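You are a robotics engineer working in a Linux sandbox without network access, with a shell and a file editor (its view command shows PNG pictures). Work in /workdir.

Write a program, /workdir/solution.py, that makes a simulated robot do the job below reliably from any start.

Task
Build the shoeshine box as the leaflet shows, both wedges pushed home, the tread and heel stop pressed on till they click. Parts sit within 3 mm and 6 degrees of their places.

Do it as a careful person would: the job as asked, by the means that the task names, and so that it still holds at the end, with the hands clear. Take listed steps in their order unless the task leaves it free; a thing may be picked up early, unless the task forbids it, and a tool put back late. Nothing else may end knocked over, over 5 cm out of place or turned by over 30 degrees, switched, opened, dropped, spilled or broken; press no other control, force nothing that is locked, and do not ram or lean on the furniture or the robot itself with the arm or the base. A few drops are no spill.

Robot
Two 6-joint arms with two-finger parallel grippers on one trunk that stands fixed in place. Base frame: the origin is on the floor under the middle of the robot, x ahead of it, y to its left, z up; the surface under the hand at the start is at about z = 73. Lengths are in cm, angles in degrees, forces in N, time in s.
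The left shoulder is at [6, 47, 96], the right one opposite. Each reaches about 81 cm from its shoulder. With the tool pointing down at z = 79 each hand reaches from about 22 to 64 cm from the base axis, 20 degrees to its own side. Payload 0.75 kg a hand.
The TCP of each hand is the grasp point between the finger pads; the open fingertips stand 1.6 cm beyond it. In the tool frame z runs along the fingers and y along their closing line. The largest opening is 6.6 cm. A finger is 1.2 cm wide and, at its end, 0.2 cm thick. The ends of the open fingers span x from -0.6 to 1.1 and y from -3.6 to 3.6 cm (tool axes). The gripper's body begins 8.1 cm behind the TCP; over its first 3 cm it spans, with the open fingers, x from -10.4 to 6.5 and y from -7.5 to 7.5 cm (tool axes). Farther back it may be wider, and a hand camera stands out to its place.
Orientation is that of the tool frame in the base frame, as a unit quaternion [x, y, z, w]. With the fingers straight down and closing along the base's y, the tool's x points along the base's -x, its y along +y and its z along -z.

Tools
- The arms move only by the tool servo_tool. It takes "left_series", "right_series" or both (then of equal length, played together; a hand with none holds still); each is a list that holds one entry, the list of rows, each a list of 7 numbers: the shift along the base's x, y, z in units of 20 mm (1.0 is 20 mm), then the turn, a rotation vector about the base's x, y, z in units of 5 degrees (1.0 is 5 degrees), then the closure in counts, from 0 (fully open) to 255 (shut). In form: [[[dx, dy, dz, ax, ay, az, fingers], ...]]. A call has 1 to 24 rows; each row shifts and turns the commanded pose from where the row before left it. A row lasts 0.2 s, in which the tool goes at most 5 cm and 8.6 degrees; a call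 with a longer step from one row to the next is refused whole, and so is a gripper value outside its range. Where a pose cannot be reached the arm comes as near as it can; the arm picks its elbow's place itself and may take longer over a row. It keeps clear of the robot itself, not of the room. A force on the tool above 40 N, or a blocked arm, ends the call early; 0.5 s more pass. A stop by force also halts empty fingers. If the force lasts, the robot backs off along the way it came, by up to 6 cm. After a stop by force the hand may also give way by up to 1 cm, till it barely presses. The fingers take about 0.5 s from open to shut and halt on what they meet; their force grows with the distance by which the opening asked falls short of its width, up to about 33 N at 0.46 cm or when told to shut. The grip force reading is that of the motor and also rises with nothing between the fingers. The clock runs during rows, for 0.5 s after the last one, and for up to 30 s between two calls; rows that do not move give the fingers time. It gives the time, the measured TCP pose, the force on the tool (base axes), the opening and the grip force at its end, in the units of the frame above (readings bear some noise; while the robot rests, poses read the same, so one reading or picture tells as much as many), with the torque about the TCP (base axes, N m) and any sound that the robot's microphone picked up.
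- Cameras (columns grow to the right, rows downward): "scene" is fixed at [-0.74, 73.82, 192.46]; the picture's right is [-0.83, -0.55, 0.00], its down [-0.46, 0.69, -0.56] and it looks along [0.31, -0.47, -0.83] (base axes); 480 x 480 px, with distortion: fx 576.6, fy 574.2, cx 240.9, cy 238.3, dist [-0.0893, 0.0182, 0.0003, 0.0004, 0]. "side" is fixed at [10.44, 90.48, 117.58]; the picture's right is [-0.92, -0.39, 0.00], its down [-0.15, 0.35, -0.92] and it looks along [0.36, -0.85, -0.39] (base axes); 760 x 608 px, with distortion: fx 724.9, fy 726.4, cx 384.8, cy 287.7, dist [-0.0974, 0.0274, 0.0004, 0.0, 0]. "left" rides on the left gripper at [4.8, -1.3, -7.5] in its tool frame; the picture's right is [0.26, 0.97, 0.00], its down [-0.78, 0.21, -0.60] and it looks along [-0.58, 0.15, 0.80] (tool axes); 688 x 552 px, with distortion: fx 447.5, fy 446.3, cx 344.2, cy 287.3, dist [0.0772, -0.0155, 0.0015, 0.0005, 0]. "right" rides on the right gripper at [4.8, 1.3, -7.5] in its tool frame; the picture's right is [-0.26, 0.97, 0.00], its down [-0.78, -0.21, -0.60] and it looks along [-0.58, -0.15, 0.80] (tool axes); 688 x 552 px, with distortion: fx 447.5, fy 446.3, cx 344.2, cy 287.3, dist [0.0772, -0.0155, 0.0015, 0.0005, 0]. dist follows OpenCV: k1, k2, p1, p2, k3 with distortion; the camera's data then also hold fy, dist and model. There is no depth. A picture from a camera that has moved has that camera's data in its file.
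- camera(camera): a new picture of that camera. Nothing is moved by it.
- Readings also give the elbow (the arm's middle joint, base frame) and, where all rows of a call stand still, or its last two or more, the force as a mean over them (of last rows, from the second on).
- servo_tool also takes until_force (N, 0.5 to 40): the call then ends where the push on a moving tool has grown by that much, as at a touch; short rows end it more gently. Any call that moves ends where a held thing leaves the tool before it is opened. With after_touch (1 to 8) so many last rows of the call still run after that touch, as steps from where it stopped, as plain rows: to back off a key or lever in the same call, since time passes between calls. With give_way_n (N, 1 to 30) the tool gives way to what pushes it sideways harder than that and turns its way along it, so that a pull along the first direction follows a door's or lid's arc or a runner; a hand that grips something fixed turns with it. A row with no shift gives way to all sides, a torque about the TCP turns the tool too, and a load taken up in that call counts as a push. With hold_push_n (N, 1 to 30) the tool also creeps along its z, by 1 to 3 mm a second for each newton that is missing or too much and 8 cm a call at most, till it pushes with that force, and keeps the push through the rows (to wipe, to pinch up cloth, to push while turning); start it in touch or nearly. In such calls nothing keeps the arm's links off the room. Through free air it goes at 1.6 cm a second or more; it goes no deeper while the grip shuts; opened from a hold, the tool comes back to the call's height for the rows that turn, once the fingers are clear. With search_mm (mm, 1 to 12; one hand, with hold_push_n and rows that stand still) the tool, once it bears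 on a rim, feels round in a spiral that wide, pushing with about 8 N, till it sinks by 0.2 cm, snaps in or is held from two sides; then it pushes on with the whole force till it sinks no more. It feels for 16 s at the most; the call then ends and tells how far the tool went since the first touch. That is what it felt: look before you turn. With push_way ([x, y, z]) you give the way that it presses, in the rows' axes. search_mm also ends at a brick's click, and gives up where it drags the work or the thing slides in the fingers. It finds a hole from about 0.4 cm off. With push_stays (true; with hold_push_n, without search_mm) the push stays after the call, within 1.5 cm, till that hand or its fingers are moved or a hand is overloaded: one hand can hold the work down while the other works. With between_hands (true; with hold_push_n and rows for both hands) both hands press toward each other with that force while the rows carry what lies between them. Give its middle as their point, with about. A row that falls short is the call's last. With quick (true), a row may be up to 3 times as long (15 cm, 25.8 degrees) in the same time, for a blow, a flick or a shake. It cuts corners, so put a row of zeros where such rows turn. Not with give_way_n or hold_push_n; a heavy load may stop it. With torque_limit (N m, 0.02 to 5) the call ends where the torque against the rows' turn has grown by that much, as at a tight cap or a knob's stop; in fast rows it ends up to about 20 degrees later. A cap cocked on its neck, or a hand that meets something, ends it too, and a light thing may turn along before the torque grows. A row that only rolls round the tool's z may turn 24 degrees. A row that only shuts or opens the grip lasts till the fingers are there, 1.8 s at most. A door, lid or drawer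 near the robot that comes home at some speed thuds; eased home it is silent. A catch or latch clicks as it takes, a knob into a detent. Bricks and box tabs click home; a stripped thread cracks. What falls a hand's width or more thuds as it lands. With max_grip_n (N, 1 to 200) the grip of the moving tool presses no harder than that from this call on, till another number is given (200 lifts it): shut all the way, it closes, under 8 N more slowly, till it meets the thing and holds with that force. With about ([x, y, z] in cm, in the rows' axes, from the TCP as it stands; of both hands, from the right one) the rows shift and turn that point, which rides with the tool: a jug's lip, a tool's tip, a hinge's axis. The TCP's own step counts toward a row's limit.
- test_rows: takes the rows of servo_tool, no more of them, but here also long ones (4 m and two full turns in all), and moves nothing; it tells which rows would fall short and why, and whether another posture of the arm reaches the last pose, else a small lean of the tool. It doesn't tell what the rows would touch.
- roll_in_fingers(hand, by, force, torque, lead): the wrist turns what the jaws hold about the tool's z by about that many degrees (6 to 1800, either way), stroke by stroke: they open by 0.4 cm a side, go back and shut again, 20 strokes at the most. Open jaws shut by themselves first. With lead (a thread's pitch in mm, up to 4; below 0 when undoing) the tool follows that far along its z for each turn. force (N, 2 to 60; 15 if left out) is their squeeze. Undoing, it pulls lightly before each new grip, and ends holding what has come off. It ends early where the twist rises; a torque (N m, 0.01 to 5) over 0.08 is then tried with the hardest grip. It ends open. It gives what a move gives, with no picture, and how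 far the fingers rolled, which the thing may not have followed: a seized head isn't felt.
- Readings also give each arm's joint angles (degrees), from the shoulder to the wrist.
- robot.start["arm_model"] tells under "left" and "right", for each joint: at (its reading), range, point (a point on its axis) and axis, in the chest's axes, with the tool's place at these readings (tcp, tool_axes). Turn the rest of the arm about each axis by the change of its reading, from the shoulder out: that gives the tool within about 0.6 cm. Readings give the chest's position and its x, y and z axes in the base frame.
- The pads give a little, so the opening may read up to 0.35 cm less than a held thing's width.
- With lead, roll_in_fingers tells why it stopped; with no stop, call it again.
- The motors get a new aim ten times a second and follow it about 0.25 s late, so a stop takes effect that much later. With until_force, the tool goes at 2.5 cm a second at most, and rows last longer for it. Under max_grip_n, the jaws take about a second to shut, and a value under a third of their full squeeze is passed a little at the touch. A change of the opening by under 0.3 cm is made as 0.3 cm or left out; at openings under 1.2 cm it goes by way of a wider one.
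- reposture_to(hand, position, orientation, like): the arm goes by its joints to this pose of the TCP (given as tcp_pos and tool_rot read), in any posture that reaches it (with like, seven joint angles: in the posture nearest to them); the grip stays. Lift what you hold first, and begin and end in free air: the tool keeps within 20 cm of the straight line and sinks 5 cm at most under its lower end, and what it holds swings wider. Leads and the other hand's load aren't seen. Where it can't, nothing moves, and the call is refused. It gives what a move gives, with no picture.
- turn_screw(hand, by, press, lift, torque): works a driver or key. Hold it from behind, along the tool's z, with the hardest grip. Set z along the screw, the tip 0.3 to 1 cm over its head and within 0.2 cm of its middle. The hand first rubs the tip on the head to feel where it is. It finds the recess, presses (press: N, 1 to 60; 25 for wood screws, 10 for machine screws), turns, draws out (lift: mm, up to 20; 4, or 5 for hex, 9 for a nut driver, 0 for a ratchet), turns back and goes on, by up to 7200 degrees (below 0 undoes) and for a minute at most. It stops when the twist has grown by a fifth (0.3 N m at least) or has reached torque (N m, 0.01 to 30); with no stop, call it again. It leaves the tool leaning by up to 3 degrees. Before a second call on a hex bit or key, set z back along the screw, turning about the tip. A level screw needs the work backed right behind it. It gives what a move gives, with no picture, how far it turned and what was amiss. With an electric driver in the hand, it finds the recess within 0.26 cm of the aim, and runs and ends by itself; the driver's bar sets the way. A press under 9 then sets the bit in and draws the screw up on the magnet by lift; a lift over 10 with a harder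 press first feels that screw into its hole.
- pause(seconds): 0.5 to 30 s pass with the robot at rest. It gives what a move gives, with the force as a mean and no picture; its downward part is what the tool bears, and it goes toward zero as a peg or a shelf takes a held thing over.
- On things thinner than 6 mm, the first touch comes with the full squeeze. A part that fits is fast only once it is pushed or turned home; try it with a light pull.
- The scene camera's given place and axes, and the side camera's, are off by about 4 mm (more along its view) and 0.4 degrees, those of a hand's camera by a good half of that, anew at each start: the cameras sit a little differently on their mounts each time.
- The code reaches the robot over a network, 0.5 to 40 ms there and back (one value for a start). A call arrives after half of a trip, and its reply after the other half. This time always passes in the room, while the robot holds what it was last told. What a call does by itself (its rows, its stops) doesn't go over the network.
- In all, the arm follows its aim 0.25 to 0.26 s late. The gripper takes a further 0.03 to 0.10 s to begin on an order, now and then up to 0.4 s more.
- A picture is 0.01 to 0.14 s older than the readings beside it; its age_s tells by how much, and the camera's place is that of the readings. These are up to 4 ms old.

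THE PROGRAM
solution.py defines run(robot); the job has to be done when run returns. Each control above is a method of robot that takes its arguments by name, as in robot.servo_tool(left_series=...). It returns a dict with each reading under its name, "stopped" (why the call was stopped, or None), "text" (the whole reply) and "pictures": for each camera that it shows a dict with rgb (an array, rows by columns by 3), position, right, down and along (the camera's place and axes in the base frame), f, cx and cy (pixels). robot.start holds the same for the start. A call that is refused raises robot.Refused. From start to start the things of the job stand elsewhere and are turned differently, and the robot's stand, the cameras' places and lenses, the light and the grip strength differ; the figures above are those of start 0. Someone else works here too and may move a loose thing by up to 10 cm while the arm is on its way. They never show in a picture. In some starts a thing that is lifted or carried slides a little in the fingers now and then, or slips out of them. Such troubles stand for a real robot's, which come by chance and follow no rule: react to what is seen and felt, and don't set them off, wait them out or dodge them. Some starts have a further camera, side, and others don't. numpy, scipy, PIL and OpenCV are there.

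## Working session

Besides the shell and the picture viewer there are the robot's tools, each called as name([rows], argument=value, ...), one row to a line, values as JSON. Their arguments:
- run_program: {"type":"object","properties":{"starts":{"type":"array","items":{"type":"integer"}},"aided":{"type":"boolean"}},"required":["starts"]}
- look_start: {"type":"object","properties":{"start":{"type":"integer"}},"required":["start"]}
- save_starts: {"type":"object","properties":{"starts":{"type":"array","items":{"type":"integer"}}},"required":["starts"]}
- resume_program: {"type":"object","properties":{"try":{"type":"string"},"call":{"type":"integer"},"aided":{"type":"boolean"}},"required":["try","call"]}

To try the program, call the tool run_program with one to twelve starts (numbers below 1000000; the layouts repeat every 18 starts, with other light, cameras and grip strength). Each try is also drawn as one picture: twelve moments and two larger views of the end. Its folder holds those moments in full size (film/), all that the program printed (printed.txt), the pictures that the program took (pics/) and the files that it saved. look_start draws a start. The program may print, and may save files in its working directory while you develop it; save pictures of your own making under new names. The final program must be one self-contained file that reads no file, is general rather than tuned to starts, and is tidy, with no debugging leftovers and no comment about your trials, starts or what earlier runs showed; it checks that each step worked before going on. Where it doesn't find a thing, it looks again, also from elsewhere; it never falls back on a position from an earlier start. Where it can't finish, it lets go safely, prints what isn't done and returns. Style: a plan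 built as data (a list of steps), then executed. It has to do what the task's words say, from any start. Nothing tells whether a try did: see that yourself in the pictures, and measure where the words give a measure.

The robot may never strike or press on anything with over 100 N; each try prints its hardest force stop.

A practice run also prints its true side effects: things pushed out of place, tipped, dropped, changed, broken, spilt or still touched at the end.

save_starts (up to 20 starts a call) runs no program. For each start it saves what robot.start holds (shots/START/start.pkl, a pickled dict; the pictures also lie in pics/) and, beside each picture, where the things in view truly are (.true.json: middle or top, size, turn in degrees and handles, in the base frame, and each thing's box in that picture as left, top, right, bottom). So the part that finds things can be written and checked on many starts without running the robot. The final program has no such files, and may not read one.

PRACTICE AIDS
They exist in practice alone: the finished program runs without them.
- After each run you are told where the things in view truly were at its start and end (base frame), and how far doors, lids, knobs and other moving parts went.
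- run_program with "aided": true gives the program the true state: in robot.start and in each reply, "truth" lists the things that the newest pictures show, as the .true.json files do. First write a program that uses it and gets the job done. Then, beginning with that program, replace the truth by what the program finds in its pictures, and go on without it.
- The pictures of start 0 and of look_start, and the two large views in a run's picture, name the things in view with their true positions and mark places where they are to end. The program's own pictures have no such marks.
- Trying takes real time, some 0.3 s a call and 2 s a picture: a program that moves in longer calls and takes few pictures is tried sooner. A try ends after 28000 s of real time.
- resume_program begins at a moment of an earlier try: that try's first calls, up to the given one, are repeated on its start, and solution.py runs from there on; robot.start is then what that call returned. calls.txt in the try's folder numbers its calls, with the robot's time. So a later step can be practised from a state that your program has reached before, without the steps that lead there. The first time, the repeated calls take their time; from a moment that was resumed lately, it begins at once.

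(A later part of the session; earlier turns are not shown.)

```bash
cd /workdir; cat src/60_assembly.py; cat dev/hooks.py dev/main.py dev/logw.py dev/b.sh dev/build.py
```

```text
# ---------------------------------------------------------------- the box and its joints

SEATS = {
    FLOOR: [at()],
    END: [at(-11.5, 0, 1.7, 90), at(11.5, 0, 1.7, 90)],
    SIDE: [at(0, -6.2, 1.7), at(0, 6.2, 1.7)],
    DIVIDER: [at(-3.8, 0, 1.7, 90), at(3.8, 0, 1.7, 90)],
    BRIDGE: [at(0, 0, 15.2)],
    WEDGE: [at(11.3, 0, 16.6, 180), at(-11.3, 0, 16.6)],
    PILLAR: [at(5, 0, 16.6), at(-5, 0, 16.6)],
    FOOTREST: [at(0, 0, 20.0)],
    TREAD: [at(5, 0, 21.2)],
    HEEL: [at(-7.6, 0, 21.2, 90)],
}


@dataclass
class Joint:
    """How a kind of part goes in: onto which kind, touching it where, and along which way of its own.

    Counted back along that way from the seat, it hovers at clear, meets its mate at entry and is let go at rest.
    """
    onto: Kind
    touches: list
    clear: float
    entry: float
    rest: float = 0.0
    spare: float = 0.3
    way: np.ndarray = field(default_factory=lambda: -Z)


JOINTS = {
    END: Joint(FLOOR, [(3.5, 0, 0), (-3.5, 0, 0)], 3.2, 1.2),
    SIDE: Joint(END, [(11.5, 0, 3.5), (-11.5, 0, 3.5)], 9.0, 3.5),
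    DIVIDER: Joint(SIDE, [(6.2, 0, 3.5), (-6.2, 0, 3.5)], 9.0, 3.5),
    BRIDGE: Joint(END, [(11.5, 0, 4.0), (-11.5, 0, 4.0)], 6.3, 4.2),
    WEDGE: Joint(END, [(0.5, 0, 0.5)], 5.4, 3.6, 0.8, 1.0, X),
    PILLAR: Joint(BRIDGE, [(0, 0, 0)], 3.1, 1.1),
    FOOTREST: Joint(PILLAR, [(5, 0, 0.5), (-5, 0, 0.5)], 3.1, 1.1),
    TREAD: Joint(FOOTREST, [(2.2, 0, 0), (-2.2, 0, 0)], 2.8, 0.8, spare=0.6),
    HEEL: Joint(FOOTREST, [(1.3, 0, 0), (-1.3, 0, 0)], 2.8, 0.8, spare=0.6),
}


def mates(shop, kind, seat):
    """For each touch of a part in this seat, the part of the box that it touches there."""
    built = [thing for thing in shop.box if thing.kind is JOINTS[kind].onto]
    return [min(built, key=lambda thing: np.linalg.norm(thing.seat[:3, 3] - point))
            for point in carry(seat, JOINTS[kind].touches)]


def target(shop, kind, seat):
    """The pose in which a part fits its mates as they truly stand."""
    touches, met = carry(seat, JOINTS[kind].touches), mates(shop, kind, seat)
    frames = [mate.pose @ inverse(mate.seat) for mate in met]
    points = np.array([carry(pose, point) for pose, point in zip(frames, touches)])
    yaw = heading(frames[0])
    if met[0] is not met[-1]:
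        is_now, should = (np.degrees(np.arctan2(*(p[0] - p[1])[1::-1])) for p in (points, touches))
        yaw = is_now - should
    return frame(place=points.mean(0)) @ at(yaw=yaw) @ frame(place=-touches.mean(0)) @ seat


def drawn_back(kind, pose, far):
    """A part's pose so far before its seat. One that slides in sideways is kept a little above its bed."""
    way = JOINTS[kind].way
    return pose @ frame(place=-far * way + (1 + way[2]) * np.clip(0.1 * (far - 1), 0, 0.25) * Z)


def approach(kind, pose):
    """Where a part that belongs in a pose is let go, and the shifts from there that it passes on the way."""
    joint = JOINTS[kind]
    rest, *before = (drawn_back(kind, pose, far) for far in (joint.rest, joint.entry, joint.clear))
    return rest, [stop[:3, 3] - rest[:3, 3] for stop in before]


def beside(kind, pose, goal):
    """How far each touch of a part lies from its place, in the part's axes."""
    return (carry(pose, JOINTS[kind].touches) - carry(goal, JOINTS[kind].touches)) @ goal[:3, :3]


def sits(kind, off):
    joint = JOINTS[kind]
    return (np.abs(off) < 0.35 + np.abs(joint.way) * (joint.rest + joint.spare - 0.35)).all()


def seated(shop, seat):
    return next((thing for thing in shop.box if thing.seat is seat), None)


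# ---------------------------------------------------------------- getting the floor to where both hands can work

def foreseen(shop, part):
    """Where a loose part will go, its shifts on the way, and the things that will stand around by then."""
    kind, earlier = part.kind, list(SEATS)[:list(SEATS).index(part.kind)]
    free = [shop.site @ seat for seat in SEATS[kind] if not seated(shop, seat)]
    alike = sorted(shop.loose(kind), key=lambda thing: -thing.middle[1])
    pose = sorted(free, key=lambda pose: -pose[1, 3])[min(alike.index(part), len(free) - 1)]
    built = [Thing(other, shop.site @ seat) for other in earlier for seat in SEATS[other]]
    return *approach(kind, pose), built + [thing for thing in shop.scene.but(part) if thing.kind not in earlier]


def move_aside(shop, part, waiting=()):
    note("move aside", part.kind.name, part.middle)
    bring_within_reach(shop, part, *foreseen(shop, part), waiting)


def drags(start, site):
    """Ways to slide the floor to a site, as equally many poses each: turning early, late, and either way round."""
    steps, ways = np.linspace(0, 1, 13), []
    swing = wrapped(heading(site) - heading(start), 180)
    for angle, early in itertools.product((swing, swing - 180 * np.sign(swing))[:1 + (abs(swing) > 70)], (0.5, 0.1, 0.9)):
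        turned, moved = (np.interp(steps, (0, 0.5, 1), (0, share, 1)) for share in (early, 1 - early))
        ways.append(at(*(start[:2, 3] + moved[:, None] * (site - start)[:2, 3]).T, TABLE, heading(start) + turned * angle))
    return np.array(ways)


def best_drag(shop, floor, way, things):
    """The cost, arm and grasp for sliding the floor along a way by the strip beyond a slot, and how far that goes."""
    best = (np.inf, None, None, 0)
    for arm in shop.arms:
        first = hold_costs(shop.scene, arm, STRIP_GRASPS, way[:1], [], things)[0] + [grasp.cost for grasp in STRIP_GRASPS]
        choices = [STRIP_GRASPS[g] for g in np.argsort(first)[:40]]
        along = np.maximum.accumulate(hold_costs(shop.scene, arm, choices, way[::2], [], things)) + [g.cost for g in choices]
        costs = (along + 3 * np.arange(len(along))[::-1, None])[2:]
        last, g = np.unravel_index(costs.argmin(), costs.shape)
        best = min(best, (costs[last, g], arm, choices[g], 2 * last + 5), key=lambda option: option[0])
    return best


def bridge_lane(shop, site):
    """The best place for the bridge to wait, between the site and the robot."""
    fixed = table_plan(shop.scene.of(RACK, TRAY, SIDE))
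    lanes = [Thing(BRIDGE, at(max(27.3, shop.scene.surroundings.edge + 3.3), y, TABLE, 90)) for y in site[1, 3] + np.arange(-12, 13)]
    return min(lanes, key=lambda lane: abs(lane.middle[1] - site[1, 3]) / 4 + 20 * max(1.5 - fixed(lane.skin).min(), 0)
               + sum(part.kind.reach / 2 for part in shop.loose(*SMALL_KINDS, FOOTREST) if gap_between([part], [lane]) < 1))


def choose_site(shop, bother):
    """Picks the place for the box, for easy reach and with few parts in the way. Returns the floor's way there.

    The bother is the cost of moving the floor at all.
    """
    floor, surroundings, solid = shop.needed(FLOOR)[0], shop.scene.surroundings, shop.scene.of(RACK, TRAY, SIDE, DIVIDER, END)
    fixed, rim, options = table_plan(solid), FLOOR.skin[FLOOR.skin[:, 2] > 1][::4], []
    loose = [(part.kind, part.skin[::len(part.kind.skin) // 40 + 1]) for part in shop.loose(*SMALL_KINDS, BRIDGE, FOOTREST)]
    nearest = max(41, surroundings.edge + 16.8)
    grid = itertools.product(np.arange(nearest, 50), np.arange(-4, 9), (86, 91, 96))
    for x, y, yaw in [(*floor.pose[:2, 3], heading(floor.pose) % 180), *grid]:
        ways = drags(floor.pose, at(x, y, TABLE, yaw))
        points = carry(ways, rim)
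        tight = np.minimum(fixed(points), surroundings.distance(points) + 0.5).min(2)
        costs = (((x - 38) / 2.7) ** 2 + ((y - 2.5) / 2.7) ** 2 + ((yaw - 91) / 5) ** 2 + max(0.8 * (x - 43) - y, 0) ** 2
                 + 2 * np.maximum(2 - tight[:, -1], 0) ** 2 + bother * bool(options) + 0.1 * np.arange(len(ways))
                 + 40 * np.maximum(np.minimum(tight[:, 0] - 0.3, 1.0) - tight.min(1), 0))
        evicts = np.zeros(len(ways), bool)
        for kind, skin in loose:
            gaps = (np.abs(carry(inverse(ways), skin)[..., :2]) - FLOOR.half[:2]).max(-1).min(-1)
            crowded = (gaps.min(1) < np.minimum(gaps[:, 0] - 0.2, 0.8)) | (gaps[:, -1] < 1.2)
            if kind is BRIDGE:
                evicts = crowded = crowded | (abs(carry(inverse(ways[0, -1]), skin.mean(0))[1]) < 13.2)
                costs = costs + crowded * (2.5 + 40 * np.maximum(nearest - 9.7 - points[..., 0].min((1, 2)), 0) + 40 * (x < nearest))
            costs = costs + 1.5 * crowded
        options += zip(costs, ways, evicts)
    best = (np.inf,)
    for cost, way, evicts in sorted(options, key=lambda option: option[0])[:25]:
        if cost < best[0] - 1:
            moves = apart(way[0], way[-1])[0] + apart(way[0], way[-1])[1] > 1.5
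            best = min(best, (cost + (best_drag(shop, floor, way, solid)[0] if moves else 0), way, evicts), key=lambda option: option[0])
    if np.isinf(best[0]):
        raise Trouble("no hand can drag the floor")
    cost, way, evicts = best
    shop.site = at(*way[-1, :2, 3], TABLE, heading(way[-1]) % 180)
    shop.reserved = [Thing(FLOOR, pose) for pose in way] + [bridge_lane(shop, shop.site)] * int(evicts)
    note("site", cost, shop.site[:2, 3], heading(shop.site), "from", floor.pose[:2, 3], heading(floor.pose), "to", heading(way[-1]), evicts)
    return way


def in_the_way(shop, cleared):
    """The next loose part that has to be moved before the floor goes to its site, if any."""
    swept, now = table_plan(shop.reserved[1:]), table_plan(shop.reserved[:1])
    for part in shop.loose(*SMALL_KINDS) + shop.loose(FOOTREST):
        gap = swept(part.skin).min()
        if gap < max(min(0.7, now(part.skin).min() - 0.3), 0.1):
            return part
        if gap < 10 and part not in cleared and part.kind is not FOOTREST:
            cleared.append(part)
            if taking_cost(shop, part, foreseen(shop, part)[2]) > min(taking_cost(shop, part, shop.scene.but(part)), 30) + 3:
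                return part
    return shop.needed(BRIDGE)[0] if shop.reserved[-1].kind is BRIDGE else None


def drag(shop, floor, way):
    cost, arm, grasp, count = best_drag(shop, floor, way, shop.scene.but(floor))
    if np.isinf(cost):
        near = sorted(shop.loose(*SMALL_KINDS), key=lambda part: table_plan(shop.reserved)(part.middle))
        if not near:
            raise Trouble("no hand can drag the floor")
        return move_aside(shop, near[0])
    note(" drag", arm.side, cost, count, (floor.pose @ grasp.pose)[:3, 2:].T.ravel())
    shop.reach_for(arm, floor, grasp)
    tools = np.vstack([between(a, b, 0.6, 2) for a, b in zip(way, way[1:count])]) @ inverse(way[0]) @ arm.tool
    try:
        shop.rig.follow(arm, arm.solve(tools), dwell=2)
        lag = (tools[-1] - arm.tool)[:3, 3] * (1, 1, 0)
        shop.rig.slide(arm, shifted(tools[-1], lag.clip(-2, 2)), 0.4)
        shop.rig.slide(arm, arm.tool)
    finally:
        shop.let_go(arm)
        floor.pose = at(*floor.pose[:2, 3], TABLE, heading(floor.pose))
    shop.inspect(floor, 7)


def lay_floor(shop):
    """Clears a site that both hands reach well and drags the floor there."""
    floor, bridge, cleared, bother = shop.needed(FLOOR)[0], shop.needed(BRIDGE)[0], [], 3
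    empty_hands(shop)
    shop.inspect(floor)
    for _ in range(16):
        way = choose_site(shop, bother)
        if taking_cost(shop, bridge, []) > 8:
            shop.inspect(bridge)
            loosen(shop, bridge)
        elif part := in_the_way(shop, cleared):
            move_aside(shop, part)
        elif sum(apart(way[0], way[-1])) > 1.5:
            drag(shop, floor, way)
            bother *= 1.6
        else:
            floor.pose, floor.seat, shop.reserved = shop.site, SEATS[FLOOR][0], []
            return
    raise Trouble("the floor does not get to its site")


# ---------------------------------------------------------------- putting parts into their seats

DITHER = np.array([(0, 0), (0, 0), (1, 0), (-1, 0), (0, 1), (0, -1), (1, 1), (-1, -1), (1, -1), (-1, 1)]) * 0.1


def measure_box(shop, views, own=(), groups=(), shift=0.25):
    """Measures the box as a whole, and then some of its parts each on its own."""
    whole = Group([thing for thing in shop.box if not any(thing in group.things for group in groups)],
                  lying(shift, 3 * shift, 0.05, 0.1))
    shop.measure(views, [whole, *groups])
    if whole.support < 0.35:
        raise Trouble("the box is not where it was")
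    singles = [Group([thing], lying(0.06, 0.4, 0.04, 0.3)) for thing in own]
    shop.measure(views, singles + [Group(g.things, g.spread / 3) for g in groups], 4)


class Insertion:
    """Guides the part that an arm holds into its seat, while the other hand watches."""

    def __init__(self, shop, arm, seat):
        self.shop, self.rig, self.arm, self.seat, self.part = shop, shop.rig, arm, seat, arm.held
        self.kind, self.joint, self.eye = arm.held.kind, JOINTS[arm.held.kind], shop.rig.other(arm)
        self.mates, self.aside = list(dict.fromkeys(mates(shop, self.kind, seat))), np.zeros(3)

    @property
    def goal(self):
        return target(self.shop, self.kind, self.seat)

    @property
    def tip(self):
        return carry(self.part.pose, np.mean(self.joint.touches, 0))

    @property
    def left(self):
        """How far the part still is from its seat."""
        return (carry(self.goal, np.mean(self.joint.touches, 0)) - self.tip) @ self.goal[:3, :3] @ self.joint.way

    @property
    def off(self):
        """How far the part's touches lie beside their way."""
        return beside(self.kind, self.part.pose, drawn_back(self.kind, self.goal, self.left))

    def tool_at(self, far):
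        return drawn_back(self.kind, self.goal, far) @ frame(place=self.aside) @ inverse(self.arm.grasp)

    def hover(self, far):
        return self.tool_at(far)

    def dip(self):
        self.rig.slide(self.arm, self.tool_at(self.joint.entry - 0.55), 0.2)

    def watch(self, views, count, shift):
        shop, arm = self.shop, self.arm
        shop.check_grip(arm)
        mouth = carry(drawn_back(self.kind, self.goal, self.joint.entry), np.mean(self.joint.touches, 0))
        views = shop.look(self.eye, [self.part, *self.mates], mouth, count, [*views, shop.picture(arm)])
        held = shop.in_hand(arm, shift, 12 * shift)
        measure_box(shop, views, self.mates, [held], shift)
        if shop.has_slid(arm, views, held.support):
            measure_box(shop, views, self.mates, [shop.in_hand(arm, 0.1, 1.2)], shift)
        note("  seen", self.left, self.off.ravel())
        return views

    def astray(self, tool):
        """How far the part's touches lie beside where they would be with the tool in a pose."""
        off = beside(self.kind, self.part.pose, tool @ self.arm.grasp)
        return np.abs(off * (1 - np.abs(self.joint.way))).max()

    def enter(self):
        """Feels for the mouth of the joint, with a new look after each miss."""
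        arm, joint, near = self.arm, self.joint, self.joint.entry + 0.4
        views = self.watch([], 2, 0.22)
        self.rig.settle(arm, self.hover(joint.clear), self.tip, (0.15, 0.15, 0.3))
        for attempt, aside in enumerate(DITHER):
            self.aside = np.r_[aside, 0] if joint.way[2] else np.r_[0, aside]
            self.rig.settle(arm, self.hover(near), self.tip, (0.08, 0.08, 0.2), 0.8)
            earlier = [] if attempt else views
            self.watch([*earlier, self.shop.picture(self.eye)], min(attempt, 1), 0.12 if attempt else 0.08)
            if self.astray(self.hover(near)) > 0.06:
                self.rig.settle(arm, self.hover(near), self.tip, (0.05, 0.05, 0.2))
            note("  mouth", self.left, self.off.ravel())
            self.dip()
            note("  pecked", self.left, self.off.ravel(), self.rig.reply[arm.side + "_wrist_force"])
            if self.left < joint.entry - 0.33 and self.push_in():
                return
        raise Trouble(f"the {self.kind.name} does not go in")

    def push_in(self):
        """Pushes on in short steps, and says whether the part got to where it is let go."""
        stalls, rest = 0, self.joint.rest
        while self.left > rest + 0.06 and stalls < 2:
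            before = self.left
            self.rig.slide(self.arm, self.tool_at(max(before - 0.9, rest - 0.25 - 0.2 * stalls)), 0.3)
            note("  pushed", self.left, self.off.ravel(), self.rig.reply[self.arm.side + "_wrist_force"])
            stalls += self.left > before - 0.1
        return self.left < rest + self.joint.spare

    def run(self):
        self.shop.travel(self.arm, self.hover(self.joint.clear))
        try:
            self.enter()
        except Trouble:
            back = (self.left - self.joint.clear) * self.goal[:3, :3] @ self.joint.way
            self.rig.slide(self.arm, shifted(self.arm.tool, back), 0.6)
            raise
        self.rig.slide(self.arm, self.arm.tool)
        self.part.seat = self.seat
        self.shop.let_go(self.arm)


class SlantedInsertion(Insertion):
    """An end board's tab has no lead-in across its thickness. So the board is held aslant, one edge of the tab
    is dipped into the slot and laid against its wall, and the board is raised upright along that wall."""

    SLANT, SLACK = 20, 0.33
    STOPS = [(0.2, 0.33, 1.0), (0.22, -0.1, 0.92), (0.4, -0.3, 0.75), (0.62, -0.45, 0.55)]

    def __init__(self, shop, arm, seat):
        super().__init__(shop, arm, seat)
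        self.wall = min((1, -1), key=self.cost)

    def cost(self, wall):
        poses = np.array([self.slanted(wall, depth, self.SLACK, 1) for depth in (-2, 0.2)])
        costs = hold_costs(self.shop.scene, self.arm, [self.arm.hold], poses, [], self.shop.scene.but(self.part))
        return costs.max()

    def slanted(self, wall, depth, slack, share):
        """The board's pose with its tab so deep in the slot and so far from a wall, at a share of the whole slant."""
        over_wall = frame(turn(X, -wall * share * self.SLANT), self.aside + wall * (0.66 - slack) * Y)
        return self.goal @ over_wall @ at(0, -wall * 0.6, self.joint.entry - depth)

    def hover(self, far):
        return self.slanted(self.wall, self.joint.entry - far, self.SLACK, 1) @ inverse(self.arm.grasp)

    def dip(self):
        stops = [self.slanted(self.wall, *stop) @ inverse(self.arm.grasp) for stop in self.STOPS]
        self.rig.settle(self.arm, stops[0], self.tip, (0.15, 0.15, 0.08), 0.25, 2)
        note("  dipped", twist_to(stops[0] @ self.arm.grasp, self.part.pose))
        path = [self.rig.line(self.arm, end, 0.2, start) for start, end in zip(stops, stops[1:])]
        self.rig.follow(self.arm, np.vstack(path), dwell=2)


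def misfit(shop, part, count=2):
    """Looks at a part in the box, and returns for each of its touches how far that is from its place."""
    joint, views = JOINTS[part.kind], []
    for arm in shop.arms:
        views.append(shop.picture(arm))
    eye = max(shop.arms, key=lambda arm: np.linalg.norm(arm.tool[:3, 3] - part.middle))
    views = shop.look(eye, [part], part.middle, count, views)
    measure_box(shop, views, groups=[Group([part], spread(part.pose, 0.12 + 0.15 * np.abs(joint.way), np.full(3, 8 / max(part.kind.reach, 4))))])
    goal = target(shop, part.kind, part.seat)
    off = beside(part.kind, part.pose, goal)
    note(" MISFIT", part.kind.name, off.ravel(), spin_of(goal[:3, :3].T @ part.pose[:3, :3]))
    return off


def mount(shop, kind, seat):
    """Takes a loose part of this kind and puts it into its seat."""
    pose, shifts = approach(kind, target(shop, kind, seat))
    arm = next((arm for arm in shop.arms if arm.held and arm.held.kind is kind and hold_costs(
        shop.scene, arm, [arm.hold], pose[None], shifts, shop.scene.but(arm.held)).max() < SHUNNED), None)
    empty_hands(shop, arm)
    if arm is None:
        part = min(shop.needed(kind), key=lambda thing: min(best_transfer(shop, thing, pose, shifts).cost, 50)
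                   + 0.05 * np.linalg.norm(thing.middle - pose[:3, 3]))
        transfer = bring_within_reach(shop, part, pose, shifts)
        pick_up(shop, part, transfer, pose)
        arm = transfer.arm
    part = arm.held
    (SlantedInsertion if kind is END else Insertion)(shop, arm, seat).run()
    if not sits(kind, misfit(shop, part)) and not sits(kind, misfit(shop, part, 3)):
        part.seat = None
        raise Trouble(f"the {kind.name} does not sit right")


def adopt(shop):
    """Counts those loose parts to the box that have fallen into their seats."""
    for kind, joint in JOINTS.items():
        for seat, part in itertools.product(SEATS[kind], shop.loose(kind)):
            if len(shop.built(joint.onto)) == joint.onto.count and not seated(shop, seat) and part.seat is None:
                goal = target(shop, kind, seat)
                pose = min(part.pose @ kind.twins, key=lambda twin: apart(twin, goal)[1])
                if all(arm.held is not part for arm in shop.arms) and apart(pose, goal)[1] < 10 and sits(kind, beside(kind, pose, goal)):
                    part.pose, part.seat = pose, seat
import types, io, os, traceback
NAMES={'box floor':FLOOR,'red side board':SIDE,'divider':DIVIDER,'end board':END,'bridge board':BRIDGE,'red wedge':WEDGE,'pillar':PILLAR,'footrest':FOOTREST,'brass heel stop':HEEL,'rubber tread':TREAD,'board stand':RACK,'fittings board':TRAY}
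def true_things(truth):
    out=[]
    for t in truth:
        k=NAMES.get(t['name'])
        if k is None: continue
        R=turn(Z,t['yaw']+180*(k is WEDGE))@(turn(Z,90)@turn(X,t['tilt']) if k is HEEL else np.eye(3)); p=np.array(t['centre'])-R@k.middle
        if k in(RACK,TRAY): p=np.r_[t['centre'][:2],73]
        out.append(Thing(k,frame(R,p))); out[-1].truth=t
    return out
KINDS={k.name:k for k in list(globals().values()) if isinstance(k,Kind)}
CLASSES={k:v for k,v in list(globals().items()) if isinstance(v,type) and v.__module__==__name__}
SEATID={id(q):'S%d%s'%(i,k.name) for k,qs in SEATS.items() for i,q in enumerate(qs)}
class P(pickle.Pickler):
    def persistent_id(s,o):
        if isinstance(o,Kind): return 'K'+o.name
        if isinstance(o,Log): return 'R'
        if isinstance(o,np.ndarray) and id(o) in SEATID: return SEATID[id(o)]
        if isinstance(o,type) and CLASSES.get(o.__name__) is o: return 'C'+o.__name__
    def reducer_override(s,o):
        if CLASSES.get(type(o).__name__) is type(o) and not isinstance(o,(Kind,Log)): return (object.__new__,(type(o),),{k:(v if k!='rgb' else np.zeros(v.shape[:2]+(0,),np.uint8)) for k,v in o.__dict__.items() if k not in('reply','open_pixels')})
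        return NotImplemented
class U(pickle.Unpickler):
    def persistent_load(s,i): return SEATS[KINDS[i[2:]]][int(i[1])] if i[0]=='S' else KINDS[i[1:]] if i[0]=='K' else CLASSES[i[1:]] if i[0]=='C' else s.robot
LOG=[None]
def note(*w):
    r=LOG[0]; print('%4d'%(r.n if r else 0),*[round(float(a),2) if isinstance(a,(float,np.floating)) else a for a in w])
def checkpoint(shop,label):
    n=LOG[0].n; note('==== checkpoint',label,'clock',shop.rig.reply['clock'],'cpu %.0f'%time.process_time())
    with open(f'ck{n}.pkl','wb') as f: P(f).dump((shop,label))
def restore(path,robot=None):
    u=U(open(path,'rb')); u.robot=robot; shop,label=u.load(); shop.scene.__dict__.setdefault('shunned',[]); return shop,label
def begin(robot,resume=None):
    sys.stdout=open('out.txt','w',buffering=1); LOG[0]=r=Log(robot)
    if not resume: return Workshop(r),None
    run,n=resume; shop,label=restore(f'/workdir/runs/{run}/ck{n}.pkl',r); r.n=n; shop.rig.call('pause',seconds=0.5)
    return shop,label
_Workshop=Workshop
def run(robot):
    shop,label=begin(robot,globals().get('RESUME'))
    try:
        execute(shop); checkpoint(shop,'end')
        withdraw(shop)
        import resource; print('rss',resource.getrusage(0).ru_maxrss//1024,'NOT DONE',[s.name for s in PLAN if not s.done(shop)])
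    except Exception: traceback.print_exc(file=sys.stdout)
import pickle, sys, time
cv2.setNumThreads(1); np.set_printoptions(precision=2,suppress=True,linewidth=200)
class Log:
    def __init__(s,robot):
        s.robot=robot; s.start=robot.start; s.Refused=robot.Refused; s.f=open('log.pkl','wb'); s.n=0; s.truth={}
        s.put('start',{},robot.start)
    def put(s,name,kw,r):
        r=dict(r)
        for t in r.get('truth',[]): s.truth.setdefault((t['name'],tuple(np.round(np.array(t['centre'])/1.0))),t)
        if name=='camera': r.pop('text',None)
        r['pictures']={c:{k:(v if k!='rgb' else cv2.imencode('.jpg',v[...,::-1],[cv2.IMWRITE_JPEG_QUALITY,97,cv2.IMWRITE_JPEG_SAMPLING_FACTOR,cv2.IMWRITE_JPEG_SAMPLING_FACTOR_444])[1]) for k,v in p.items()} for c,p in r['pictures'].items()}
        pickle.dump((name,kw,r),s.f); s.f.flush()
    def __getattr__(s,name):
        def call(**kw):
            r=getattr(s.robot,name)(**kw); s.n+=1; s.put(name,kw,r); return r
        return call
# usage: b.sh "python statements for /tmp/opt.py"
cd /workdir; echo -e "$1" > /tmp/opt.py; python dev/build.py dev/logw.py dev/hooks.py dev/main.py /tmp/opt.py
import glob, sys
src=''.join(open(f).read() for f in sorted(glob.glob('/workdir/src/*.py')))
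for extra in sys.argv[1:]: src+='\n\n'+open(extra).read()
open('/workdir/solution.py','w').write(src); compile(src,'solution.py','exec')
```

```bash
cd /workdir; cat /tmp/dry.py; cat /tmp/dryall.sh; cat /tmp/det.py; cat dev/lab.py
```

```text
exec(open('/workdir/dev/lab.py').read())
class Dry(Workshop):
    def __init__(s,k):
        s.scene=Scene(); cal={h:Linkage(h) for h in SIDES}; s.arms=[Arm(h,cal) for h in SIDES]
        s.site,s.reserved,s.cleared=None,[],[]
        s.scene.things=[Thing(KINDS[n],p) for n,p in pickle.load(open(f'/tmp/det{k}.pkl','rb'))]
        S=s.scene.surroundings=object.__new__(Surroundings); S.edge,S.top,S.field=pickle.load(open(f'/tmp/sur{k}.pkl','rb'))
        for a in s.arms: a.q=PARK.copy(); a.opening=6.6
        s.rig=types.SimpleNamespace(follow=s.follow,grip=lambda *a:0,settle=lambda *a,**k:0,slide=lambda *a,**k:0)
    def follow(s,arm,path,dwell=0):
        assert np.isfinite(path).all(); arm.q=path[-1]; arm.held.pose=arm.tool@arm.grasp
    def inspect(s,t,*a):
        if t.kind is HEEL and .2<-t.pose[2,2]<.6:
            t.pose=at(*t.middle[:2],0,heading(t.pose))@HEEL.resting(turn(X,90*np.sign(t.pose[2,1])))
    def travel(s,*a): pass
    def reach_for(s,arm,t,g): arm.q=arm.solve(t.pose@g.pose); arm.held=t; arm.grasp=inverse(g.pose)
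    take=reach_for
    def let_go(s,arm): arm.held=None
    def set_down(s,arm,pose): arm.held.pose=pose; arm.held=None
OUT=[]
def note(*w):
    if w[0]==' grasp': OUT.append('%s:%s %.0f'%(w[1][0].upper(),w[2][:4],w[3]))
    elif w[0]=='site':
        t='site %s %.0f'%(w[2].round(1),w[3])
        if t not in OUT: OUT.append(t); OUT.append('%.0f'%w[1])
    elif w[0]==' drag': OUT.append('drag %s %.0f/%d'%(w[1][0],w[2],w[3]))
    elif w[0]==' rake': OUT.append('RAKE '+w[1][:4])
    elif w[0]==' direct': OUT.append('(%.0f|%.0f)'%(w[1],w[3]))
def plot(shop,k):
    im=np.full((290,600,3),255,np.uint8); f=lambda P:np.c_[(55-P[:,1])*5,(72-P[:,0])*5].astype(np.int32)
    xs=72-np.arange(290)/5; ys=55-np.arange(600)/5; G=np.stack([*np.meshgrid(xs,ys,indexing='ij'),np.full((290,600),73.5)],-1)
    im[table_plan([],shop.scene.surroundings.top)(G)<0]=225; im[shop.scene.surroundings.distance(G)<0]=(200,200,240)
    for t in sorted(shop.scene.things,key=lambda t:t.middle[2]):
        c={'brown':(60,80,130),'red':(0,0,220),'tan':(80,170,220),'grey':(170,170,170),'black':(0,0,0),'brass':(0,220,220),None:(120,200,120)}[t.kind.colour]
        cv2.fillConvexPoly(im,cv2.convexHull(f(t.skin)),(250,180,180) if t.kind is FOOTREST else c)
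    for t in shop.reserved[::3]: cv2.polylines(im,[cv2.convexHull(f(t.skin))],True,(255,0,0),1)
    cv2.putText(im,str(k),(5,20),0,.7,(0,0,0),2); cv2.rectangle(im,(0,0),(599,289),(0,0,0)); cv2.imwrite(f'/tmp/dry{k}.png',im)
    with open(f'/tmp/dry{k}.pkl','wb') as o: pickle.dump(([(t.kind.name,t.pose,t.seat is not None and [q is t.seat for q in SEATS[t.kind]].index(True)+1) for t in shop.scene.things],shop.site,[t.pose for t in shop.reserved]),o)
def failed(k):
    shop=Dry(k); T,shop.site,R=pickle.load(open(f'/tmp/dry{k}.pkl','rb')); shop.reserved=[Thing(FLOOR,p) for p in R]
    shop.scene.things=[Thing(KINDS[n],p,SEATS[KINDS[n]][i-1] if i else None) for n,p,i in T]; return shop
for k in eval(sys.argv[1]):
    shop=Dry(k); OUT.clear(); t0=time.process_time()
    try:
        lay_floor(shop); OUT.append('||')
        for kind in list(SEATS)[1:]:
            for seat in SEATS[kind]:
                pose,shifts=approach(kind,target(shop,kind,seat))
                part=min(shop.needed(kind), key=lambda thing: min(best_transfer(shop, thing, pose, shifts).cost, 50)+ 0.05 * np.linalg.norm(thing.middle - pose[:3, 3]))
                tr=bring_within_reach(shop,part,pose,shifts); pick_up(shop,part,tr,pose); tr.arm.held=None; part.pose=target(shop,kind,seat); part.seat=seat
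    except Trouble as e: OUT.append('FAIL '+str(e)); plot(shop,k)
    print(k,'t%.0f'%(time.process_time()-t0),', '.join(OUT),flush=True)
timeout 570 python /tmp/dry.py "$1" > /tmp/d0.txt 2>&1 & timeout 570 python /tmp/dry.py "$2" > /tmp/d1.txt 2>&1; wait; cat /tmp/d0.txt /tmp/d1.txt
exec(open('/workdir/dev/lab.py').read())
VERB=len(sys.argv)>2
if not VERB: note=lambda *a:None
def err(t,T):
    best=(99,99)
    for o in T:
        if o.kind is t.kind:
            for tw in t.kind.twins[:4]: 
                e=(np.linalg.norm(t.middle-o.middle),apart(t.pose@tw,o.pose)[1] if t.kind not in(PILLAR,TREAD,HEEL) else np.degrees(np.arccos(np.clip(abs(t.pose[2,2]) if t.kind is PILLAR else t.pose[2,2],-1,1)))-o.truth['tilt'])
                if e[0]+abs(e[1])/10<best[0]+abs(best[1])/10: best=e
    return best
for s in eval(sys.argv[1]):
    V,T,cal,pairs=survey_of(s,0); W=whites(V); known=[]; t0=time.process_time(); times=[]
    T=true_things(load(srun(s))[1])
    for body in ([stocked_rack()],*[[[Thing(k,k.resting(np.eye(3)))]] for k in (FLOOR,BRIDGE,TRAY,FOOTREST)]):
        r=find(V,W,body,known); known+=r or []; times.append(time.process_time()-t0)
    for w in (12,6):
        G=[Group([t],lying(.25,1.0,.02,.05)) for t in known if t.kind.colour]
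        for t in known:
            t.pose=at(*t.pose[:2,3],73+{SIDE:.8,DIVIDER:.8,END:2}.get(t.kind,0),heading(t.pose))
        fit(V,G,known,w,calibration=cal,most=80,view_spread=1 if w>6 else .5)
        for v in V: v.calibrate(cal)
    for k in (WEDGE,WEDGE,PILLAR,PILLAR,HEEL,TREAD):
        r=find(V,W,[[Thing(k,k.resting(R))] for R in k.rests],known,True); known+=r or []; times.append(time.process_time()-t0)
    f=[t for t in known if t.kind is FLOOR][0]; sh=[t for t in T if t.kind is FLOOR][0].middle-f.middle
    for t in T: t.pose=shifted(t.pose,-sh)
    E=[(t.kind.name,*np.round(err(t,T),2).tolist()) for t in known]
    print(s,len(known),'t %.0f'%times[-1],[e for e in E if e[1]>.75 or abs(e[2])>4],[k.name for k in KINDS.values() if k.colour and sum(t.kind is k for t in known)<k.count],flush=True)
    if VERB: print(np.diff([0]+times),E)
    pickle.dump([(t.kind.name,t.pose) for t in known],open(f'/tmp/det{s}.pkl','wb'))
import os; os.environ['OMP_NUM_THREADS']=os.environ['OPENBLAS_NUM_THREADS']='1'
import glob, pickle, time, sys
_src=''.join(open(f).read() for f in sorted(glob.glob('/workdir/src/*.py')))
open('/tmp/_all.py','w').write(_src); exec(compile(_src,'/tmp/_all.py','exec'))
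np.set_printoptions(precision=2,suppress=True,linewidth=170); cv2.setNumThreads(1)
def readlog(path):
    out=[]
    with open(path,'rb') as f:
        while True:
            try: out.append(pickle.load(f))
            except (EOFError,pickle.UnpicklingError): return out
def srun(s): return f"{'007' if s<9 else '008'}_start{s}"
def readq(r,h):
    q=Linkage(h).solve(frame(Rotation.from_quat(r[h+'_tool_rot']).as_matrix(),r[h+'_tcp_pos']))
    return np.array(r[h+'_joint angles'])[[0,1,3,4,5,6]] if np.isnan(q).any() else q
ZERO={h:Linkage(h) for h in SIDES}
def load(run,cal=ZERO):
    L=readlog(f'/workdir/runs/{run}/log.pkl'); V=[]; last=L[0][2]; truth={}
    for n,kw,r in L:
        if 'left_tcp_pos' in r: last=r
        for t in r.get('truth',[]): truth.setdefault((t['name'],tuple(np.round(np.array(t['centre'])/1.0))),t)
        for c,p in r['pictures'].items():
            if c in SIDES and n!='start':
                p=dict(p,rgb=cv2.imdecode(p['rgb'],1)[...,::-1].copy()); V.append(View(c,p,{h:(readq(last,h),last[h+'_opening']) for h in SIDES},cal))
    return V,list(truth.values())
NAMES={'box floor':FLOOR,'red side board':SIDE,'divider':DIVIDER,'end board':END,'bridge board':BRIDGE,'red wedge':WEDGE,'pillar':PILLAR,'footrest':FOOTREST,'brass heel stop':HEEL,'rubber tread':TREAD,'board stand':RACK,'fittings board':TRAY}
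def true_things(truth):
    out=[]
    for t in truth:
        k=NAMES.get(t['name'])
        if k is None: continue
        R=turn(Z,t['yaw'])@(turn(X,t['tilt']) if k is HEEL else np.eye(3)); p=np.array(t['centre'])-R@k.middle
        if k in(RACK,TRAY): p=np.r_[t['centre'][:2],73]
        th=Thing(k,frame(R,p)); th.truth=t; out.append(th)
    return out
def overlay(v,things,scale=1,others=None,gamma=1):
    im=cv2.resize((255*(v.rgb[...,::-1]/255)**gamma).astype(np.uint8),None,fx=scale,fy=scale,interpolation=cv2.INTER_CUBIC)
    for t in things:
        P=outline(v,t,others or things,2000)[0]
        for u in v.project(P)[0]: cv2.circle(im,tuple(int(round(a)) for a in (u+.5)*scale-.5),0 if scale<2 else 1,(0,255,0) if t.kind.colour!='grey' else (255,0,255),-1)
    return im
def sheet(ims,cols,scale=1,path='/tmp/a.png'):
    H=max(i.shape[0] for i in ims); W=max(i.shape[1] for i in ims)
    ims=[cv2.copyMakeBorder(i,0,H-i.shape[0],0,W-i.shape[1],0) for i in ims]
    if scale!=1: ims=[cv2.resize(i,None,fx=scale,fy=scale,interpolation=cv2.INTER_AREA if scale<1 else cv2.INTER_CUBIC) for i in ims]
    while len(ims)%cols: ims.append(ims[0]*0)
    cv2.imwrite(path,np.vstack([np.hstack(ims[k:k+cols]) for k in range(0,len(ims),cols)]))
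exec(open('/workdir/dev/logw.py').read()); exec(open('/workdir/dev/hooks.py').read())
def runviews(run,cal,first=0):
    """call number -> View"""
    L=readlog(f'/workdir/runs/{run}/log.pkl'); V={}; last=L[0][2]
    for i,(n,kw,r) in enumerate(L):
        if 'left_tcp_pos' in r: last=r
        for c,p in r['pictures'].items():
            if c in SIDES and n!='start':
                p=dict(p,rgb=cv2.imdecode(p['rgb'],1)[...,::-1].copy()); V[i+first]=View(c,p,{h:(readq(last,h),last[h+'_opening']) for h in SIDES},cal)
    return V
def fingers(v,im,scale=1):
    for h,a in v.arms.items():
        for s in (1,-1):
            P=carry(a.tool,(finger_points(np.linspace(1.6,-3.9,12))+Y*a.opening/2)*(1,s,1)); u,ok=v.project(P)
            for p in u[ok]: cv2.circle(im,tuple(int(round(b)) for b in (p+.5)*scale-.5),1,(0,255,255),-1)
    return im
def crop(v,im,point,r,scale=1):
    u=((v.project(np.array([point]))[0][0]+.5)*scale).astype(int); r=int(r*scale); im=cv2.copyMakeBorder(im,2*r+900,2*r+900,2*r+900,2*r+900,0); u+=2*r+900
    return im[u[1]-r:u[1]+r,u[0]-r:u[0]+r]
def survey_of(s,which=1):
    c0,c1,pairs,poses=pickle.load(open(f'/tmp/cal{s}.pkl','rb')); cal=linkages((c0,c1)[which]); V,truth=load(srun(s),cal); T=true_things(truth)
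    for t,(k,p) in zip(T,poses): t.pose=p
    return V,T,cal,pairs
def aims_of(L):
    """call number -> {side: commanded pose}, where it is known"""
    aim={h:None for h in SIDES}; out={}
    for i,(n,kw,r) in enumerate(L):
        if n=='reposture_to': aim[kw['hand']]=frame(Rotation.from_quat(kw['orientation']).as_matrix(),kw['position'])
        if n=='servo_tool':
            for h in SIDES:
                if h+'_series' in kw and aim[h] is not None:
                    for row in kw[h+'_series'][0]: aim[h]=nudged(aim[h],np.array(row[:6])*ROW_UNITS)
                    if r['stopped'] or any('out of reach' in k for k in r): aim[h]=None
            out[i]=dict(aim)
    return out
def ck(run,call):
    ns=sorted(int(os.path.basename(f)[2:-4]) for f in glob.glob(f'/workdir/runs/{run}/ck*.pkl')); n=max(k for k in ns if k<=call)
    return restore(f'/workdir/runs/{run}/ck{n}.pkl')[0]
_LOGS={}
def logof(run):
    if run not in _LOGS: _LOGS[run]=readlog(f'/workdir/runs/{run}/log.pkl')
    return _LOGS[run]
def views(run,cal,a,b,first=0):
    L=logof(run); V={}; last=L[0][2]
    for i,(n,kw,r) in enumerate(L):
        if 'left_tcp_pos' in r: last=r
        if a<=i+first<=b and n=='camera':
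            for c,p in r['pictures'].items():
                p=dict(p,rgb=cv2.imdecode(p['rgb'],1)[...,::-1].copy()); V[i+first]=View(c,p,{h:(readq(last,h),last[h+'_opening']) for h in SIDES},cal)
    return V
def track(run,name,a,b,first=0,side=None,tol=0.25):
    old=[]
    for i,(n,kw,r) in enumerate(logof(run)):
        if a<=i+first<=b and n=='camera':
            for t in r.get('truth',[]):
                key=np.r_[t['centre'],t['yaw']/8,t['tilt']/8]
                if name in t['name'] and not any(np.abs(key-o).max()<tol for o in old[-8:]):
                    old.append(key); print(i+first,t['name'],t['centre'],t['yaw'],t['tilt'])
def label(im,s):
    im=im.copy(); cv2.putText(im,str(s),(5,28),0,1.0,(0,0,255),2); return im
def rectify(v,pose,xs,zs,y,s=60,g=0.75):
    x=np.arange(*xs,1/s); z=np.arange(zs[1],zs[0],-1/s)
    G=np.stack(np.broadcast_arrays(x[None],y,z[:,None]),-1)
    im=sample(v.rgb,v.project(carry(pose,G.reshape(-1,3)))[0].reshape(len(z),len(x),2))[...,::-1]
    return (255*(im/255)**g).astype(np.uint8).copy()
```

```bash
cd /workdir; cat > /tmp/det2.py <<'EOF'
exec(open('/workdir/dev/lab.py').read())
note=lambda *a:None
def err(t,T):
    best=(99,99)
    for o in T:
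        if o.kind is t.kind:
            e=(np.linalg.norm(t.middle-o.middle),min(apart(t.pose@tw,o.pose)[1] for tw in t.kind.twins))
            if e[0]+abs(e[1])/10<best[0]+abs(best[1])/10: best=e
    return best
for s in eval(sys.argv[1]):
    cal={h:Linkage(h) for h in SIDES}; V,truth=load(srun(s),cal); T=true_things(truth); t0=time.process_time()
    shop=object.__new__(Workshop); shop.scene=Scene(); shop.rig=types.SimpleNamespace(calibration=cal)
    shop.understand(V); known=shop.scene.things
    E=[(t.kind.name,*np.round(err(t,T),2).tolist()) for t in known]
    print(s,len(known),'t %.0f'%(time.process_time()-t0),[e for e in E if e[1]>.9 or abs(e[2])>8],[k.name for k in KINDS.values() if k.colour and sum(t.kind is k for t in known)<k.count],flush=True)
    pickle.dump([(t.kind.name,t.pose) for t in known],open(f'/tmp/det{s}.pkl','wb'))
    S=shop.scene.surroundings; pickle.dump((S.edge,S.top,S.field),open(f'/tmp/sur{s}.pkl','wb'))
EOF
mkdir -p /tmp/olddet; cp /tmp/det[0-9]*.pkl /tmp/sur[0-9]*.pkl /tmp/olddet/
(timeout 570 python /tmp/det2.py "range(0,9)" > /tmp/d0.txt 2>&1 & timeout 570 python /tmp/det2.py "range(9,18)" > /tmp/d1.txt 2>&1; wait); cat /tmp/d0.txt /tmp/d1.txt
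```

```text
0 17 t 42 [('tread', 0.13, 20.21)] []
1 17 t 53 [('heel stop', 0.44, 127.44), ('tread', 0.56, 14.98)] []
2 17 t 46 [('heel stop', 0.9, 97.94), ('tread', 0.77, 25.16)] []
3 17 t 50 [('heel stop', 0.24, 179.61)] []
4 17 t 72 [('heel stop', 0.88, 90.23)] []
5 17 t 52 [('side board', 0.95, 0.86), ('divider', 0.94, 0.75), ('end board', 0.95, 0.77), ('end board', 1.0, 0.7)] []
6 17 t 44 [('heel stop', 0.42, 94.34)] []
7 17 t 83 [('fittings board', 0.97, 0.82), ('wedge', 0.93, 0.65), ('pillar', 0.94, 0.89), ('heel stop', 0.71, 129.59), ('tread', 0.59, 29.88)] []
8 17 t 55 [('heel stop', 0.5, 111.46)] []
9 17 t 53 [('heel stop', 0.94, 90.03)] []
10 17 t 50 [('tread', 0.2, 10.95)] []
11 17 t 40 [('heel stop', 0.49, 178.86)] []
12 17 t 50 [('heel stop', 0.5, 173.26), ('tread', 0.96, 144.74)] []
13 17 t 58 [('tread', 0.25, 17.06)] []
14 17 t 44 [('heel stop', 0.85, 179.48)] []
15 17 t 45 [('heel stop', 0.8, 165.94)] []
16 17 t 84 [('heel stop', 0.26, 176.89), ('tread', 0.34, 23.57)] []
17 17 t 50 [('heel stop', 0.4, 179.56), ('tread', 0.41, 10.52)] []
```

```bash
cd /workdir; python - <<'EOF'
s=open('/tmp/dry.py').read()
s=s.replace("s.site,s.reserved,s.cleared=None,[],[]","s.site,s.reserved=None,[]")
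s=s.replace("settle=lambda *a,**k:0,slide=lambda *a,**k:0)","settle=lambda *a,**k:0,slide=lambda *a,**k:0,other=lambda a:s.arms[a is s.arms[0]])")
open('/tmp/dry.py','w').write(s)
EOF
bash /tmp/dryall.sh "[6,10,9,11,12]" "[13,14,15,16]"
```

```text
6 t33 site [43.  2.] 96, 8, drag l 0/13, ||, L:end  5, L:end  0, L:side 1, L:side 0, L:divi 3, L:divi 1, L:brid 4, (inf|7), R:wedg 3, L:wedg 4, (inf|14), R:wedg 10, R:wedg 4, R:pill 2, R:pill 0, R:foot 3, R:trea 6, (inf|inf), FAIL no hand gets at the heel stop
10 t31 site [43.3  2. ] 91, 7, drag l 0/13, ||, L:end  6, L:end  0, L:side 2, L:side 0, L:divi 2, L:divi 1, (inf|6), R:trea 0, L:brid 5, (inf|7), R:wedg 4, L:wedg 4, R:wedg 7, R:pill 2, R:pill 3, R:foot 3, R:trea 5, (inf|44), R:heel 4, (inf|42), R:heel 2, (inf|13), R:heel 5, R:heel 5
9 t43 site [41.  4.] 91, 6, RAKE brid, (inf|5), R:trea 0, drag l 0/13, ||, L:end  3, L:end  0, L:side 1, L:side 1, L:divi 1, L:divi 1, L:brid 3, (inf|7), R:wedg 3, L:wedg 4, R:wedg 3, R:pill 2, R:pill 2, R:foot 3, R:trea 5, R:heel 3
11 t62 site [41. -1.] 86, 14, (inf|1), R:pill 0, (inf|2), R:pill 0, drag r 2/13, ||, L:end  4, L:end  0, L:side 3, L:side 0, L:divi 3, L:divi 1, R:brid 2, (inf|13), R:wedg 9, L:wedg 4, R:wedg 4, R:pill 1, R:pill 0, R:foot 3, R:trea 9, R:heel 5
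12 t168 site [41. -3.] 91, 15, (inf|5), R:brid 1, drag r 0/13, ||, L:end  6, L:end  1, L:side 3, L:side 0, L:divi 7, L:divi 1, R:brid 4, (inf|7), R:wedg 3, L:wedg 4, R:wedg 4, R:pill 1, R:pill 0, (inf|8), R:foot 5, R:foot 2, (inf|inf), RAKE trea, (inf|inf), RAKE trea, (inf|inf), RAKE trea, (inf|inf), RAKE trea, (inf|inf), RAKE trea, (inf|inf), RAKE trea, (inf|inf), RAKE trea, FAIL no grasp takes the tread where it has to go
13 t42 site [46.4  3. ] 91, 21, (inf|4), R:pill 1, (inf|11), L:trea 1, (inf|9), L:brid 2, drag l 1/13, ||, (inf|4), L:end  0, L:end  4, L:end  0, L:side 3, L:side 0, L:divi 3, L:divi 1, L:brid 6, (inf|8), R:wedg 4, L:wedg 4, R:wedg 4, R:pill 3, R:pill 1, R:foot 4, L:trea 4, (inf|14), R:heel 6, R:heel 5
14 t67 site [41.  5.] 86, 15, RAKE brid, site [43.  0.] 96, 21, (inf|12), L:wedg 7, (inf|5), R:trea 0, drag l 10/7, site [41.  4.] 91, 7, drag l 0/13, ||, L:end  3, L:end  0, L:side 2, (inf|10), L:side 9, L:side 0, L:divi 1, L:divi 1, L:brid 1, L:wedg 4, R:wedg 5, R:pill 2, R:pill 0, (inf|inf), FAIL no hand gets at the footrest
15 t51 site [41.  2.] 91, 9, RAKE brid, (inf|8), L:wedg 5, (inf|2), R:pill 0, (inf|6), R:trea 1, drag l 0/13, ||, L:end  3, L:end  0, L:side 1, L:side 0, L:divi 2, L:divi 1, L:brid 3, L:wedg 4, R:wedg 4, R:pill 1, R:pill 0, R:foot 10, R:trea 5, R:heel 6
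16 t42 site [42.  0.] 91, 8, (inf|7), R:heel 1, drag r 0/13, ||, L:end  6, L:end  0, L:side 2, L:side 0, L:divi 3, L:divi 1, R:brid 6, (inf|13), R:wedg 9, L:wedg 4, (inf|inf), RAKE wedg, (inf|12), R:wedg 9, R:wedg 4, R:pill 1, R:pill 5, (inf|13), R:trea 9, R:foot 3, R:trea 4, R:heel 5
```

```bash
cd /workdir; python - <<'EOF'
exec(open('/workdir/dev/lab.py').read())
sheet([cv2.imread(f'/tmp/dry{k}.png') for k in (6,12,14)],2,1.2)
for k,n in ((6,'heel stop'),(12,'tread'),(14,'footrest')):
    print(k,pickle.load(open(f'/tmp/sur{k}.pkl','rb'))[0])
    for nn,p in pickle.load(open(f'/tmp/det{k}.pkl','rb')):
        if nn in (n,'fittings board'): print(nn,p[:3,3],heading(p),p[2,:3])
    for nn,p,i in pickle.load(open(f'/tmp/dry{k}.pkl','rb'))[0]:
        if nn==n: print(' end',nn,p[:3,3],heading(p),p[2,:3])
EOF
```

```text
6 19.4
fittings board [ 43.02 -37.49  73.01] -87.95838959270193 [-0.  0.  1.]
heel stop [ 47.24 -49.56  73.71] -63.342895852634484 [-0.  1.  0.]
 end heel stop [ 47.24 -49.56  73.71] -63.342895852634484 [-0.  1.  0.]
12 19.4
fittings board [ 47.09 -40.65  73.  ] -86.43411473843112 [-0.  0.  1.]
tread [ 37.7  -37.74  75.12] 101.99059956784902 [-0.24  0.57 -0.79]
 end tread [ 31.15 -40.48  75.12] 101.99059956784902 [-0.24  0.57 -0.79]
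14 17.6
fittings board [ 44.25 -27.88  73.01] -88.51419209663356 [-0.  0.  1.]
footrest [ 21.37 -26.27  73.  ] -96.73671987529819 [-0.  0.  1.]
 end footrest [ 21.37 -26.27  73.  ] -96.73671987529819 [-0.  0.  1.]
```

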